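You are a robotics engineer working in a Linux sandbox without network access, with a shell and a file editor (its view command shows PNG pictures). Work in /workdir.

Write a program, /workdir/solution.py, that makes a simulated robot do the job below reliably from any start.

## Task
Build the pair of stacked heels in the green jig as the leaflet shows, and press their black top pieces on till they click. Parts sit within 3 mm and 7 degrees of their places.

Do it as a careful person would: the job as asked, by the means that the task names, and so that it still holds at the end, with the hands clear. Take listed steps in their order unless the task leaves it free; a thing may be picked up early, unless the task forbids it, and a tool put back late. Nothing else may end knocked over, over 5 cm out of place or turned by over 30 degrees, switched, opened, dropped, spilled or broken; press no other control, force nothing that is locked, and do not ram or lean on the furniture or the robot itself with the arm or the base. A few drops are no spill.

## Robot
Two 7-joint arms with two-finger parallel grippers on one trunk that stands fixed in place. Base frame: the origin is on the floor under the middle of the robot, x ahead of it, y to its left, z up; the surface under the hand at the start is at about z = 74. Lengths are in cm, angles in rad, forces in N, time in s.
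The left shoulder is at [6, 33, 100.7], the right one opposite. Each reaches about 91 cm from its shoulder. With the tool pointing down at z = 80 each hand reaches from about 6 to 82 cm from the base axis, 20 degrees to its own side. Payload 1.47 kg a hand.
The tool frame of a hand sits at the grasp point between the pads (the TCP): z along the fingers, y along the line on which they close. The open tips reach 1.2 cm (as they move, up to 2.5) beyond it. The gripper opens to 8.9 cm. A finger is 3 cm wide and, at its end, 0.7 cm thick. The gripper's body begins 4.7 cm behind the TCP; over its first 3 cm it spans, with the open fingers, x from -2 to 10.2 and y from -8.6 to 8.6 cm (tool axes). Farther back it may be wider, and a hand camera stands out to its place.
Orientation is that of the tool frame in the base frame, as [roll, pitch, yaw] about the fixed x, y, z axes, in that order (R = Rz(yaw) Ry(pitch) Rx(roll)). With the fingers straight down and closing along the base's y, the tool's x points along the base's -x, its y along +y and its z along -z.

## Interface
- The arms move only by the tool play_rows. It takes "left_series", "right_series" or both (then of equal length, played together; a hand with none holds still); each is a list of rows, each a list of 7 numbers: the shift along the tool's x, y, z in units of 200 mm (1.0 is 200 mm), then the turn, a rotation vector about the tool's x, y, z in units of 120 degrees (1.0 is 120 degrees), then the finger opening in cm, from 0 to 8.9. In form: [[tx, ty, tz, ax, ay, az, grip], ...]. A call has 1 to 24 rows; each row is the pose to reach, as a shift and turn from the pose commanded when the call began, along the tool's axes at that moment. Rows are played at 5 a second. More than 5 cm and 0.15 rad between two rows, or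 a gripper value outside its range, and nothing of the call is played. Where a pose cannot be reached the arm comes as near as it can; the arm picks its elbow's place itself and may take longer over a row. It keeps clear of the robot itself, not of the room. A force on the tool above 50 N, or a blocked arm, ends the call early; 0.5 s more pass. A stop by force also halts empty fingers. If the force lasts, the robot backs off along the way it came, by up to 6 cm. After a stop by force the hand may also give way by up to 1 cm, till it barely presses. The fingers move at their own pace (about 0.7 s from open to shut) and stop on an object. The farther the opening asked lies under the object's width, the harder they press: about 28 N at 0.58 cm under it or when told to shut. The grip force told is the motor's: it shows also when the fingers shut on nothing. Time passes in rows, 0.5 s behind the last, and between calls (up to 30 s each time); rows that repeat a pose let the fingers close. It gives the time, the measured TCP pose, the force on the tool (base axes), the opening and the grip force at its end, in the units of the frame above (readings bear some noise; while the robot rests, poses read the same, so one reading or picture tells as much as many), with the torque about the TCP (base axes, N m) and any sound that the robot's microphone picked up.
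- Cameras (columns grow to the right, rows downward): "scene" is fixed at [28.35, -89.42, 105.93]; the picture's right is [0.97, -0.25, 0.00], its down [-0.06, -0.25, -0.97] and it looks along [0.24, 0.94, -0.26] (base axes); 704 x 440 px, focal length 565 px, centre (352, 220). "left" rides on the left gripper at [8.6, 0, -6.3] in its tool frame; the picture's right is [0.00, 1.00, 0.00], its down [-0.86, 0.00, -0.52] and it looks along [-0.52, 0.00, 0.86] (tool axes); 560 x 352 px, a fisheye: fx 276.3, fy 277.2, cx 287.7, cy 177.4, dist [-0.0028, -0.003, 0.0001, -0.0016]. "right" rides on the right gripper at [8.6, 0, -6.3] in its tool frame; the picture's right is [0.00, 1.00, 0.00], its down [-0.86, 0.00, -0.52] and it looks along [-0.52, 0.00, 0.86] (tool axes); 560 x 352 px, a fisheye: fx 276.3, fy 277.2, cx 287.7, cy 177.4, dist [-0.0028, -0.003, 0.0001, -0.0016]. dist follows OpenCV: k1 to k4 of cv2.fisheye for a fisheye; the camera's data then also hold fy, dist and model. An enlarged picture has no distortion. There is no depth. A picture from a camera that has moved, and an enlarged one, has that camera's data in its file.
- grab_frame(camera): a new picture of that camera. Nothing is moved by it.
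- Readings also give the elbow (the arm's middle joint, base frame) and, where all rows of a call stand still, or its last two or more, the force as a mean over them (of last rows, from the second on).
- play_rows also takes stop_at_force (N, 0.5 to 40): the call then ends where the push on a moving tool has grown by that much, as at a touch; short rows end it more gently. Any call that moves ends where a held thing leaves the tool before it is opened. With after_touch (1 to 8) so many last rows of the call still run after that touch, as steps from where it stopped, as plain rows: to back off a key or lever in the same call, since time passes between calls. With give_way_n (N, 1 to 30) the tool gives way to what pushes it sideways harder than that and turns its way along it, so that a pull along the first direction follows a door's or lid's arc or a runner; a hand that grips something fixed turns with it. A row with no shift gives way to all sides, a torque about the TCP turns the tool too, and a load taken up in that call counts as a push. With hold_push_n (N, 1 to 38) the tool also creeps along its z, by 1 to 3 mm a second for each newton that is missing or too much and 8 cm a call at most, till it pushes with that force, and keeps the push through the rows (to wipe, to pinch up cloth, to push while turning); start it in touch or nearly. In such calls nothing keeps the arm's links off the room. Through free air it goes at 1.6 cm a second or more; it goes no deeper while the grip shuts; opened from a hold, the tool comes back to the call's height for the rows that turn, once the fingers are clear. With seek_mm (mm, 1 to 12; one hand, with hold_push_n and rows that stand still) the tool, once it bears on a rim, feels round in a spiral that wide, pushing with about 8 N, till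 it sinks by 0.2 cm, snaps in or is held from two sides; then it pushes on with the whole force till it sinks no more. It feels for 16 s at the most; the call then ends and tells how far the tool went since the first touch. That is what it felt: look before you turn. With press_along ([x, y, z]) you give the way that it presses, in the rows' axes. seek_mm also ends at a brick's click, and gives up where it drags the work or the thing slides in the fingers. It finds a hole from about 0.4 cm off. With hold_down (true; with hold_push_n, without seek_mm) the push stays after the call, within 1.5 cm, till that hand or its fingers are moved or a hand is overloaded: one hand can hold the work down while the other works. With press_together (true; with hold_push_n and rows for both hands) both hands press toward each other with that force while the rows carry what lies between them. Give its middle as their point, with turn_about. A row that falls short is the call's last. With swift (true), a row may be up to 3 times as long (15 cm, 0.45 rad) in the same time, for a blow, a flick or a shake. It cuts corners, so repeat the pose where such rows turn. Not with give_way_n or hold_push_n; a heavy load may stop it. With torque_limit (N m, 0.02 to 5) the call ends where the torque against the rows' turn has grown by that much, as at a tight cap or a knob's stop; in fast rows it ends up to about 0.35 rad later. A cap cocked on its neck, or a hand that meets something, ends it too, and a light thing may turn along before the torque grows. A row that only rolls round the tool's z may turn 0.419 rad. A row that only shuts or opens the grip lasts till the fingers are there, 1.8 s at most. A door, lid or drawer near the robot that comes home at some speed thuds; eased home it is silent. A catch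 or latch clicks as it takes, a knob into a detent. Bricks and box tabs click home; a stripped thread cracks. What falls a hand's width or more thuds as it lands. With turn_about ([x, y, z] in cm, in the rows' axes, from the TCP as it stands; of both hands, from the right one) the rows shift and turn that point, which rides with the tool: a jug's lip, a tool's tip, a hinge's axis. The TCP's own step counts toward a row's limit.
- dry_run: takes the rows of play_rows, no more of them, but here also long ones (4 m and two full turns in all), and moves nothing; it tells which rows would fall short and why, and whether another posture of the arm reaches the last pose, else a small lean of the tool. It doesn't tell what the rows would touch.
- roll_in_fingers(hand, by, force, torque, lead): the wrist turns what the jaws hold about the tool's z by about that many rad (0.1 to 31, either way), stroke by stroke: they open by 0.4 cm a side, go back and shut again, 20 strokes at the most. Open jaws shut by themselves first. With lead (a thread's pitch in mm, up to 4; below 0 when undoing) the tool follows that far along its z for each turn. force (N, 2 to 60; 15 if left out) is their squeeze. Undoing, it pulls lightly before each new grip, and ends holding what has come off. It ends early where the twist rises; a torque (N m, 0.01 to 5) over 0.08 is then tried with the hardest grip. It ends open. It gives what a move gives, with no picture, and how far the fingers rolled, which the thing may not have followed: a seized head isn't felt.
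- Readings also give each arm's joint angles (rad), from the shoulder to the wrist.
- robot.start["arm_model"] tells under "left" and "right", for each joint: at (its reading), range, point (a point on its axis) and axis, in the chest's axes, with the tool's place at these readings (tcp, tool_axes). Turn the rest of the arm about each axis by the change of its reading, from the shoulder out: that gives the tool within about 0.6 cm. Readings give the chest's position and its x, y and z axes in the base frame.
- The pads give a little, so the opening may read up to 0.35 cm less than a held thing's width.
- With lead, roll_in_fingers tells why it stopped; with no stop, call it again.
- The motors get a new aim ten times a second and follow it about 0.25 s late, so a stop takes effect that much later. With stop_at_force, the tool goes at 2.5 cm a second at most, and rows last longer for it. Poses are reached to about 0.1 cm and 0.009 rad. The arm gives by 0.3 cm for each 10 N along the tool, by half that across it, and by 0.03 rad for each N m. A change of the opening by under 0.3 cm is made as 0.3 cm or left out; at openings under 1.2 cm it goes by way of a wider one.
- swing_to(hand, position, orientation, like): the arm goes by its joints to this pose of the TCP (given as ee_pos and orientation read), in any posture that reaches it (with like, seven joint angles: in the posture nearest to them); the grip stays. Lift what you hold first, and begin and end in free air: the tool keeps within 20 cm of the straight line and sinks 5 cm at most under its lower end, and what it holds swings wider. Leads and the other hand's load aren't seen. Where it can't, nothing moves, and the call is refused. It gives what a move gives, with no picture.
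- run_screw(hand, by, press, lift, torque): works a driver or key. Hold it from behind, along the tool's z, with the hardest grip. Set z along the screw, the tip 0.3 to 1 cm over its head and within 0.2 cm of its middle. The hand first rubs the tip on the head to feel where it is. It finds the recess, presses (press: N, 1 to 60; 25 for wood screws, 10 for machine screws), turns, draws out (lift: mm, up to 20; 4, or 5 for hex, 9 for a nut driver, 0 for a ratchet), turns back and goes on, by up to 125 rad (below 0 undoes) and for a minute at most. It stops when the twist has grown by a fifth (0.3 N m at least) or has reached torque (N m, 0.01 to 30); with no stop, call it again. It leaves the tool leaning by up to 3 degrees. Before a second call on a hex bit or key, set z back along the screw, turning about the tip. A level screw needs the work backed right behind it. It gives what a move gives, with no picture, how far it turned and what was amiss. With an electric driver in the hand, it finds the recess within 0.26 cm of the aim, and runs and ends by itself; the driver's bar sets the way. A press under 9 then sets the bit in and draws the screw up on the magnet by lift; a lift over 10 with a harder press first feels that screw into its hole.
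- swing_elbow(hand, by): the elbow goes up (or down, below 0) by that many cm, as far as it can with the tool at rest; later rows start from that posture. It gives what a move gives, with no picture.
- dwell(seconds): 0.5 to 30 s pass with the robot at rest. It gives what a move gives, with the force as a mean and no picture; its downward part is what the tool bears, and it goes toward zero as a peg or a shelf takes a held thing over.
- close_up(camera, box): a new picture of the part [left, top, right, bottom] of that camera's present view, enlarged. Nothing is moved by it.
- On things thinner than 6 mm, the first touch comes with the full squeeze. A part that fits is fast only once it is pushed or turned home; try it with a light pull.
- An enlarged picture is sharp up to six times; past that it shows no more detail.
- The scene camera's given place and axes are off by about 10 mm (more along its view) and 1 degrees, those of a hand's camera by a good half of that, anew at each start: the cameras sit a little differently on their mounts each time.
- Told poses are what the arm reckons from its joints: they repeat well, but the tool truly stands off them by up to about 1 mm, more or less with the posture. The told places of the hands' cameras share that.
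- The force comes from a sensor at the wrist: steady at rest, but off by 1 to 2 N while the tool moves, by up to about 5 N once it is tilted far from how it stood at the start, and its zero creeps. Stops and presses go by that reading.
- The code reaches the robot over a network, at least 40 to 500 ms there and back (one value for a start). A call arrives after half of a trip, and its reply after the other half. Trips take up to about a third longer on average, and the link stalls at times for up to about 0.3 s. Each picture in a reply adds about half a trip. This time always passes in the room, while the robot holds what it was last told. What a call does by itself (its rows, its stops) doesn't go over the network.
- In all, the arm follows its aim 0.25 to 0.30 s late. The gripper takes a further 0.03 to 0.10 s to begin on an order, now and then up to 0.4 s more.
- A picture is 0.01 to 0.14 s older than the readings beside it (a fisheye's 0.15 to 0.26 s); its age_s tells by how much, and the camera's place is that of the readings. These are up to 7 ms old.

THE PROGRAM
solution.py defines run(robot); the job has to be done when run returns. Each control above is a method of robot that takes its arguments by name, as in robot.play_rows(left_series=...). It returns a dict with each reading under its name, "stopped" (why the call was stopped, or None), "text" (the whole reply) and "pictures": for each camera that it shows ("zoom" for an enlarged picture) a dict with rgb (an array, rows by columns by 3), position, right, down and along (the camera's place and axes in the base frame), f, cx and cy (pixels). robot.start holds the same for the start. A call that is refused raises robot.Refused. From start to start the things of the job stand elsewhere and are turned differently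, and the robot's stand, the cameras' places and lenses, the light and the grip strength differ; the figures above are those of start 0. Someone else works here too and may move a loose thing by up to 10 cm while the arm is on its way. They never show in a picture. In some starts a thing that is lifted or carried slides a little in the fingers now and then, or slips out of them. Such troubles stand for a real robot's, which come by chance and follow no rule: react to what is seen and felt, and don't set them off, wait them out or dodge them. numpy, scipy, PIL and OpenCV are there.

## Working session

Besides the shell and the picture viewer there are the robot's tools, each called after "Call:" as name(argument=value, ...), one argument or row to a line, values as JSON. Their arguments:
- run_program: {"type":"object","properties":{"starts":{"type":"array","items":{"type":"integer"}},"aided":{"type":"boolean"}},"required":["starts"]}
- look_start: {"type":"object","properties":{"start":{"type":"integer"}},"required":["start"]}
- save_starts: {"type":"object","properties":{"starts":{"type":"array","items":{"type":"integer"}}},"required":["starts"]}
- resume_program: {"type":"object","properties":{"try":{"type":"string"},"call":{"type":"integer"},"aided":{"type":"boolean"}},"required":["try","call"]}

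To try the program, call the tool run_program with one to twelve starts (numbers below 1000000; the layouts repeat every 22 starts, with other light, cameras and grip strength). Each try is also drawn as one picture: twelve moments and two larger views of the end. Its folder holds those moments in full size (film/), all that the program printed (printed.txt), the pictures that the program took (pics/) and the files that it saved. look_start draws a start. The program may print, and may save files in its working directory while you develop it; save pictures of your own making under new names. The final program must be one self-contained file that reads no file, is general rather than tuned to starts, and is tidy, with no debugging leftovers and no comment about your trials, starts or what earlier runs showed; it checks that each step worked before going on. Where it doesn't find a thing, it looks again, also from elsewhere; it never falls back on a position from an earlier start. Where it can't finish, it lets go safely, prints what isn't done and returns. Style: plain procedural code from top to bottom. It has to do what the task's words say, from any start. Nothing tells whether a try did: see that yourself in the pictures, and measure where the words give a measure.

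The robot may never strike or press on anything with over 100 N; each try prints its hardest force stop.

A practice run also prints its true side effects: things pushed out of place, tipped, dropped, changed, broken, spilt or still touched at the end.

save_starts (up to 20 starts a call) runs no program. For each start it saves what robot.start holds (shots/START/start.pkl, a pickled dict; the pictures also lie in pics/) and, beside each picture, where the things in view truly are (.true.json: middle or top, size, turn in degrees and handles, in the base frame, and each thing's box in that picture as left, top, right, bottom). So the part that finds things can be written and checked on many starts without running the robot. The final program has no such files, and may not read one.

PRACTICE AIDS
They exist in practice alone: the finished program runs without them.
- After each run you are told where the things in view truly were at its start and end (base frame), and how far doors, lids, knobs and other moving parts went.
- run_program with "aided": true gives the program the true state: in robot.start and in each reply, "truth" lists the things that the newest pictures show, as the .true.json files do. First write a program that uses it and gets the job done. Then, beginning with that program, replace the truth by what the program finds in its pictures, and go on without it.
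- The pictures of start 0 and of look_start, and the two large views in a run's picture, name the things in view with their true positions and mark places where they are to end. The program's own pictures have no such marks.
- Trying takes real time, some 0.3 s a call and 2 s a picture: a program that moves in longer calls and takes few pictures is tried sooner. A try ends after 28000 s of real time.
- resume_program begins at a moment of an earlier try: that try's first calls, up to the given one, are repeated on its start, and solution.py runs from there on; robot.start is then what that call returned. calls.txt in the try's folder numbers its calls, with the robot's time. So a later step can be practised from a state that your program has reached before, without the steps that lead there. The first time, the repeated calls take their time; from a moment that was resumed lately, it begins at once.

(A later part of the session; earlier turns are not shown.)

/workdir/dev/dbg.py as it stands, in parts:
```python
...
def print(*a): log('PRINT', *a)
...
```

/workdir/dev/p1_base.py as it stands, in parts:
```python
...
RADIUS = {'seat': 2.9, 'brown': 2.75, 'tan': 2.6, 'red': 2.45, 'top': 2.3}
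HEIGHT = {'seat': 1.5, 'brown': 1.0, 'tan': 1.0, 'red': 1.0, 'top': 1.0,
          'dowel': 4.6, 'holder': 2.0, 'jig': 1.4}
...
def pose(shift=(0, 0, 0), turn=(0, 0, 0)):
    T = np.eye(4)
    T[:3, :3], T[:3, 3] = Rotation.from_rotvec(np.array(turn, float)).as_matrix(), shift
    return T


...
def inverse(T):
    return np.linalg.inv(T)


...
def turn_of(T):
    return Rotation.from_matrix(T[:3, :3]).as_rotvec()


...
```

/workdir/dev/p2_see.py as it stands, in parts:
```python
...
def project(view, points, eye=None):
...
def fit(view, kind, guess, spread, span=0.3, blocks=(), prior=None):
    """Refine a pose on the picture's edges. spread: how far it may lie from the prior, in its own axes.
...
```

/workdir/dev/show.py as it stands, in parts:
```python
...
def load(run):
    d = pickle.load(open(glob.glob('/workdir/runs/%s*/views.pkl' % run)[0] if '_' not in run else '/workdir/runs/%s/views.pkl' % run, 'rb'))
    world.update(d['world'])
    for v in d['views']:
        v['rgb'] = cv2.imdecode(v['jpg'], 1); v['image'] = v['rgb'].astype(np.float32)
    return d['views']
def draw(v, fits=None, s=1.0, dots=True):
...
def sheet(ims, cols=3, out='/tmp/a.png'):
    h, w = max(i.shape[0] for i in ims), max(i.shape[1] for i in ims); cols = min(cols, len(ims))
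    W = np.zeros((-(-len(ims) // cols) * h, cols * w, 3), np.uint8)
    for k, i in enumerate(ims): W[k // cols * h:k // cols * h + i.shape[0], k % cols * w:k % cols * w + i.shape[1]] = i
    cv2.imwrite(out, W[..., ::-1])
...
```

View /tmp/a.png

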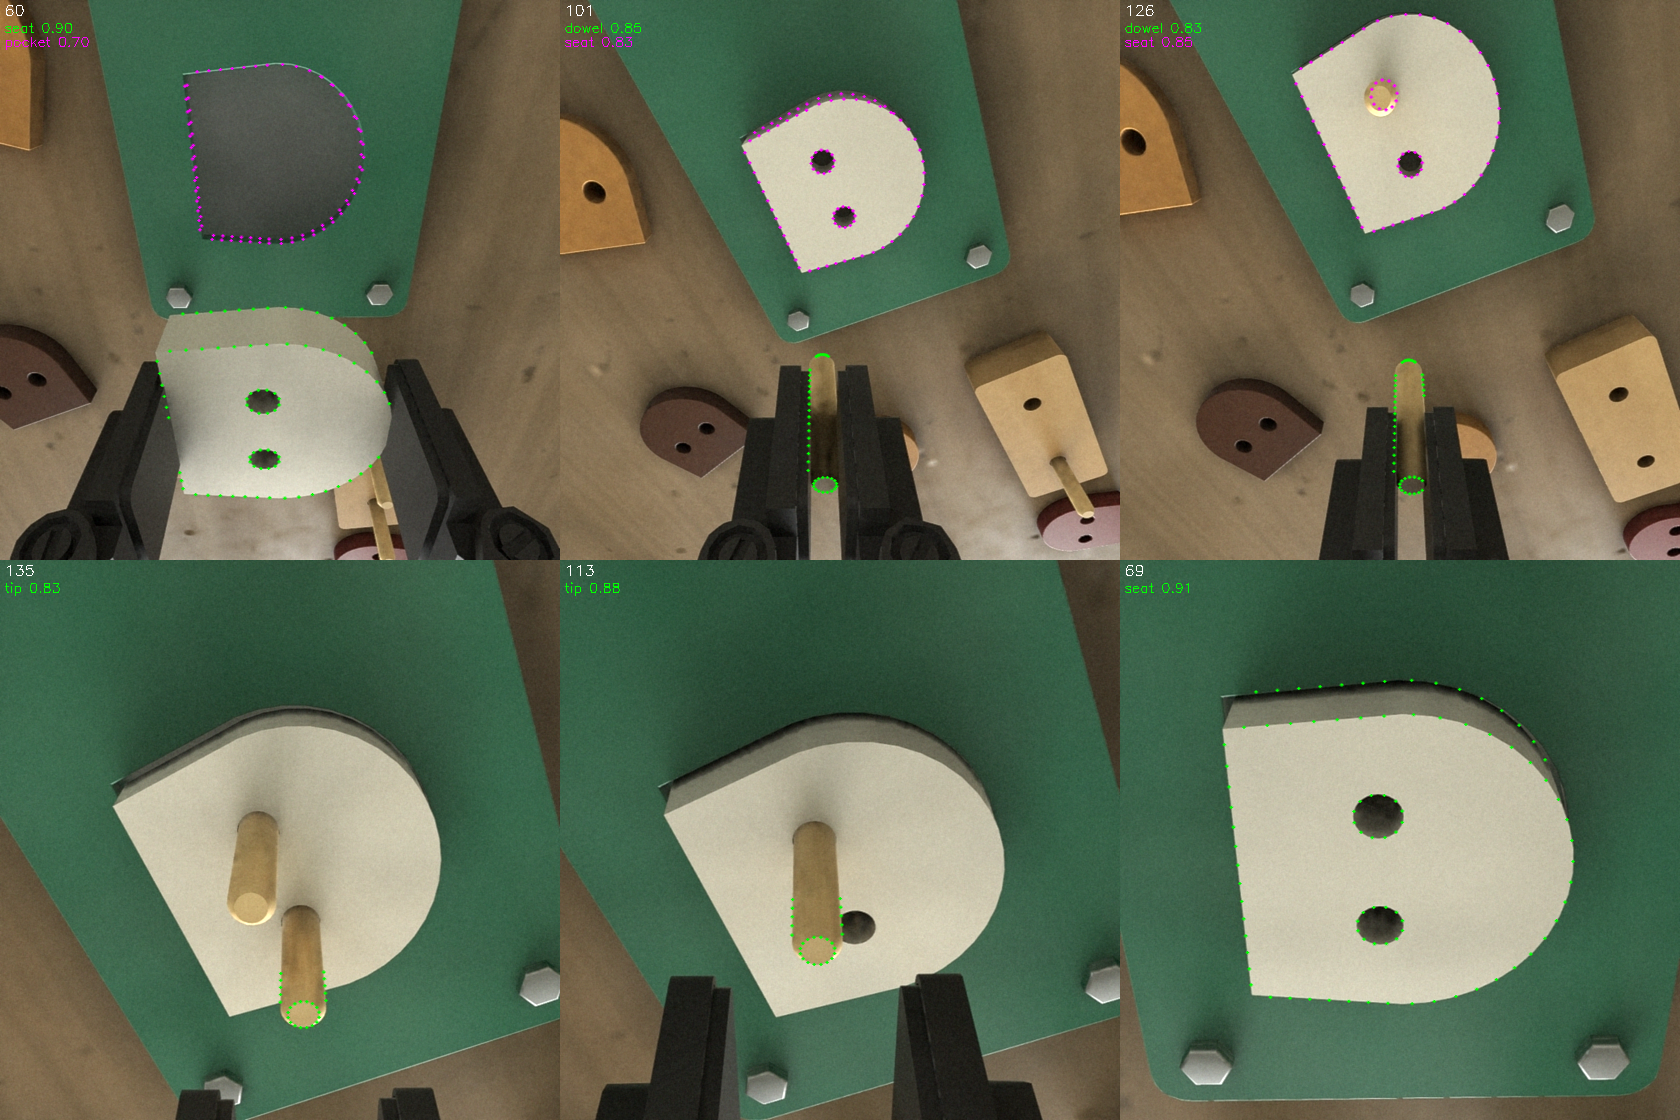

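```bash
cd /workdir; grep -E '^\[(5[3-9]|6[0-7]) ' runs/007_start10/log.txt | cut -c1-420; python3 dev/show.py 007_start10 58 67 s=1.4
```

```text
[53 123]   . play_ l 9 {'stop_at_force': 6} [44.99, -7.25, 76.69] F [-0.6, -0.2, 0.1] gap 7.28 0.0 
[53 126] short -0.04380038410602083
[54 126]   . play_ l 3  [44.99, -7.21, 76.67] F [-0.7, -0.3, 0.2] gap 5.67 22.1 
[54 127] gripped 5.692498399558232 5.67 (-0.02 -0.04 0.02 | 0.1 -0.1 0.0)
[55 127]   . play_ l 6  [45.03, -7.3, 79.27] F [-0.7, 0.2, -0.4] gap 5.67 21.9 
[56 129]   . play_ l 14  [61.25, -0.84, 83.82] F [-0.4, -0.2, -0.4] gap 5.67 22.2 
[58 133] held seat (-0.03 0.15 0.13 | 0.1 0.0 -0.1) 0.82 at (61.31 -0.86 82.78 | 0.2 -0.3 -89.8) [('heel seat', [61.3, -0.9, 81.9], -90.0, 0)]
[58 133] pocket (61.26 -5.98 75.58 | 0.0 0.0 -90.0) (61.23 -5.98 75.55 | 0.1 -0.1 -89.9) 0.68
[59 133]   . play_ l 5  [61.22, -5.98, 83.72] F [-0.6, 0.0, -0.4] gap 5.67 21.9 
[60 135]   . play_ l 7  [61.17, -5.91, 78.63] F [-0.4, 0.0, -0.2] gap 5.67 21.5 
[61 138]   . play_ l 2  [61.21, -6.01, 78.62] F [-0.8, -0.1, -0.3] gap 5.67 22.5 
[62 139]   . play_ l 2  [61.19, -5.93, 78.62] F [-0.6, -0.1, -0.5] gap 5.67 22.2 
[63 140]   . play_ l 2  [61.19, -5.93, 78.62] F [-0.8, 0.2, -0.3] gap 5.67 21.8 
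[63 141] above (-0.03 -0.02 0.00 | -0.1 -0.1 -0.2)
[64 141]   . play_ l 8 {'stop_at_force': 5} [61.11, -6.04, 78.16] F [-0.4, 0.0, -0.5] gap 5.67 22.6 ["stopped in row 8 (left hand): the force on the tool changed by as much as was asked; the commanded pose now lies on the row's line, as far along as th"]
[64 143] short 0.4394852379504101
[65 143]   . play_ l 3  [61.11, -5.93, 78.19] F [-0.3, 0.0, -0.1] gap 7.28 0.1 
[66 145]   . play_ l 7  [61.06, -5.96, 84.21] F [-0.6, 0.1, 0.0] gap 7.28 0.0 
[67 147] placed seat (61.23 -5.98 76.68 | 0.0 0.0 -89.9) (61.08 -6.00 76.82 | -5.3 0.1 -90.2) 0.80 [('heel seat', [61.0, -6.0, 76.0], -90.0, 5)]
[67 147] ===== seat left 2.967662008016707 (44.92 -7.30 75.59 | 0.2 0.0 -26.9) (61.26 6.02 76.68 | 0.0 0.0 -90.0) (0.00 0.05 1.23 | 180.0 0.0 0.0)
```

View /tmp/a.png

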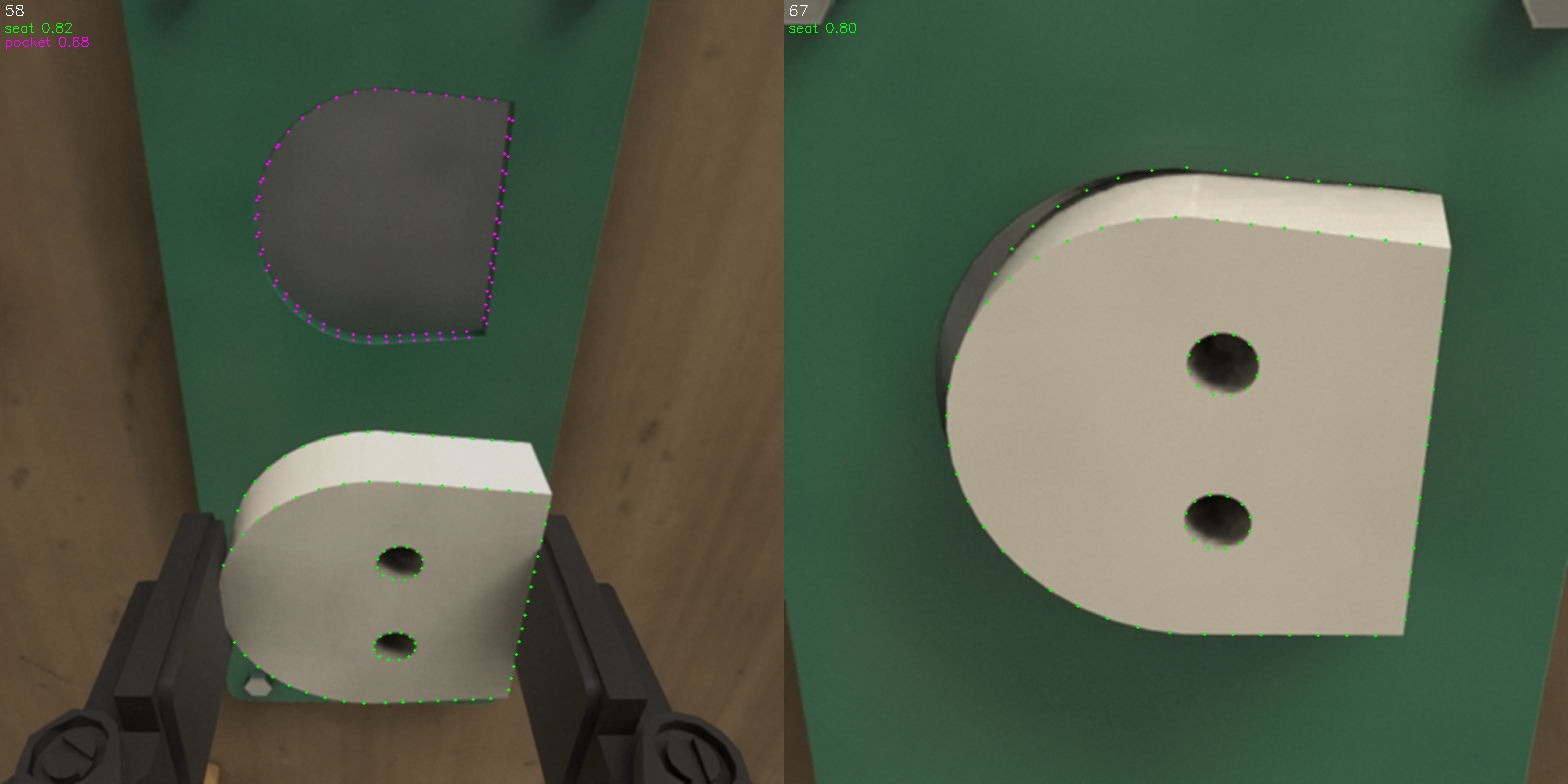

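```bash
cd /workdir; cat > /tmp/t.py <<'E'
import sys; sys.path.insert(0,'/workdir/dev')
from show import *
np.set_printoptions(precision=3,suppress=True,linewidth=150)
for run in ('007_start3','007_start10'):
    for v in load(run):
        if len(v['fits'])>=2 and v['fits'][0][0] in HEIGHT and v['fits'][0][1][2,3]>81.5 and v['fits'][0][2]>.6:
            k,T=v['fits'][0][:2]
            c=T@pose((0,(RADIUS.get(k,2.8)-2.8)/2,-4.6 if k=='dowel' else 0))
            r=inverse(v['tool'])@c
            F,s=fit(v,k,T,(1,1,1,.2,.2,.001 if k=='dowel' else .2),.2)
            r2=inverse(v['tool'])@F@pose((0,(RADIUS.get(k,2.8)-2.8)/2,-4.6 if k=='dowel' else 0))
            print(run[4:],v['n'],v['hand'],k,r[:3,3],'free',r2[:3,3],np.degrees(turn_of(inverse(T)@F)).round(1),round(s,2))
E
python3 /tmp/t.py
```

```text
start3 60 right seat [-0.174  0.063  1.247] free [-0.178  0.065  1.251] [-0. -0. -0.] 0.89
start3 101 right dowel [-0.675  0.101  5.312] free [-0.679  0.102  5.317] [ 0. -0. -0.] 0.85
start3 126 right dowel [0.689 0.094 5.344] free [0.651 0.09  5.405] [ 0.1 -0.4 -0. ] 0.84
start3 149 left dowel [0.792 0.005 5.328] free [ 0.694 -0.     5.477] [ 0.  -0.9  0. ] 0.88
start3 174 left dowel [-1.336 -0.035  5.213] free [-1.442 -0.04   5.341] [-0.  -0.6  0. ] 0.84
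start3 197 right brown [-0.126  0.088  1.481] free [-0.13   0.089  1.484] [ 0.2 -0.1  0.1] 0.75
start3 242 right tan [-0.147  0.082  1.426] free [-0.145  0.082  1.423] [0.3 0.  0.1] 0.75
start3 288 right red [-0.132  0.094  1.494] free [-0.136  0.097  1.498] [ 0.1  0.  -0. ] 0.77
start3 331 left top [-0.013 -0.05   1.37 ] free [ 0.071 -0.025  1.288] [ 0.1 -0.5 -0.3] 0.83
start3 359 right top [0.039 0.038 1.455] free [0.037 0.037 1.457] [ 0.1 -0.   0.1] 0.78
start10 58 left seat [ 0.024 -0.107  1.038] free [ 0.031 -0.111  1.028] [-0.  -0.1  0. ] 0.82
start10 100 right dowel [-0.712  0.05   5.317] free [-0.769  0.042  5.383] [ 0.4 -0.8 -0. ] 0.78
start10 125 right dowel [0.656 0.066 5.268] free [0.708 0.068 5.195] [ 0.1  0.7 -0. ] 0.82
start10 151 left dowel [-0.787 -0.09   5.288] free [-0.853 -0.071  5.377] [-0.4 -0.6 -0. ] 0.83
start10 173 left dowel [ 0.585 -0.055  5.315] free [ 0.561 -0.042  5.355] [-0.4 -0.3 -0. ] 0.82
start10 194 right brown [0.027 0.097 1.403] free [0.034 0.101 1.394] [0.1 0.  0. ] 0.74
start10 218 left brown [-0.036 -0.056  1.288] free [-0.031 -0.059  1.283] [-0.1 -0.1  0.1] 0.84
start10 240 right tan [-0.047  0.011  1.509] free [-0.048  0.011  1.509] [ 0.1 -0.   0. ] 0.82
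start10 285 left red [ 0.027 -0.066  1.362] free [ 0.031 -0.067  1.357] [-0. -0.  0.] 0.82
start10 305 right red [-0.026  0.067  1.419] free [-0.02   0.069  1.412] [ 0.2  0.  -0. ] 0.76
start10 324 right top [0.099 0.015 1.437] free [0.094 0.014 1.445] [ 0.3 -0.1  0.6] 0.71
```

```bash
cd /workdir; cat > /tmp/t.py <<'E'
import sys; sys.path.insert(0,'/workdir/dev')
from show import *
V={v['n']:v for v in load('007_start3')}
ims=[]
for n in (94,116,219,359):
    v=V[n]; f=[f for f in v['fits'] if f[0]=='tip'][0]
    u=project(v,f[1][:3,3][None],f[5])[0].astype(int)
    for dots in (False,True):
        im=draw(v,[f],s=4,dots=dots); ims.append(im[max(0,4*u[1]-200):4*u[1]+120,max(0,4*u[0]-150):4*u[0]+150])
sheet(ims,4)
E
python3 /tmp/t.py
```

```text
(no output)
```

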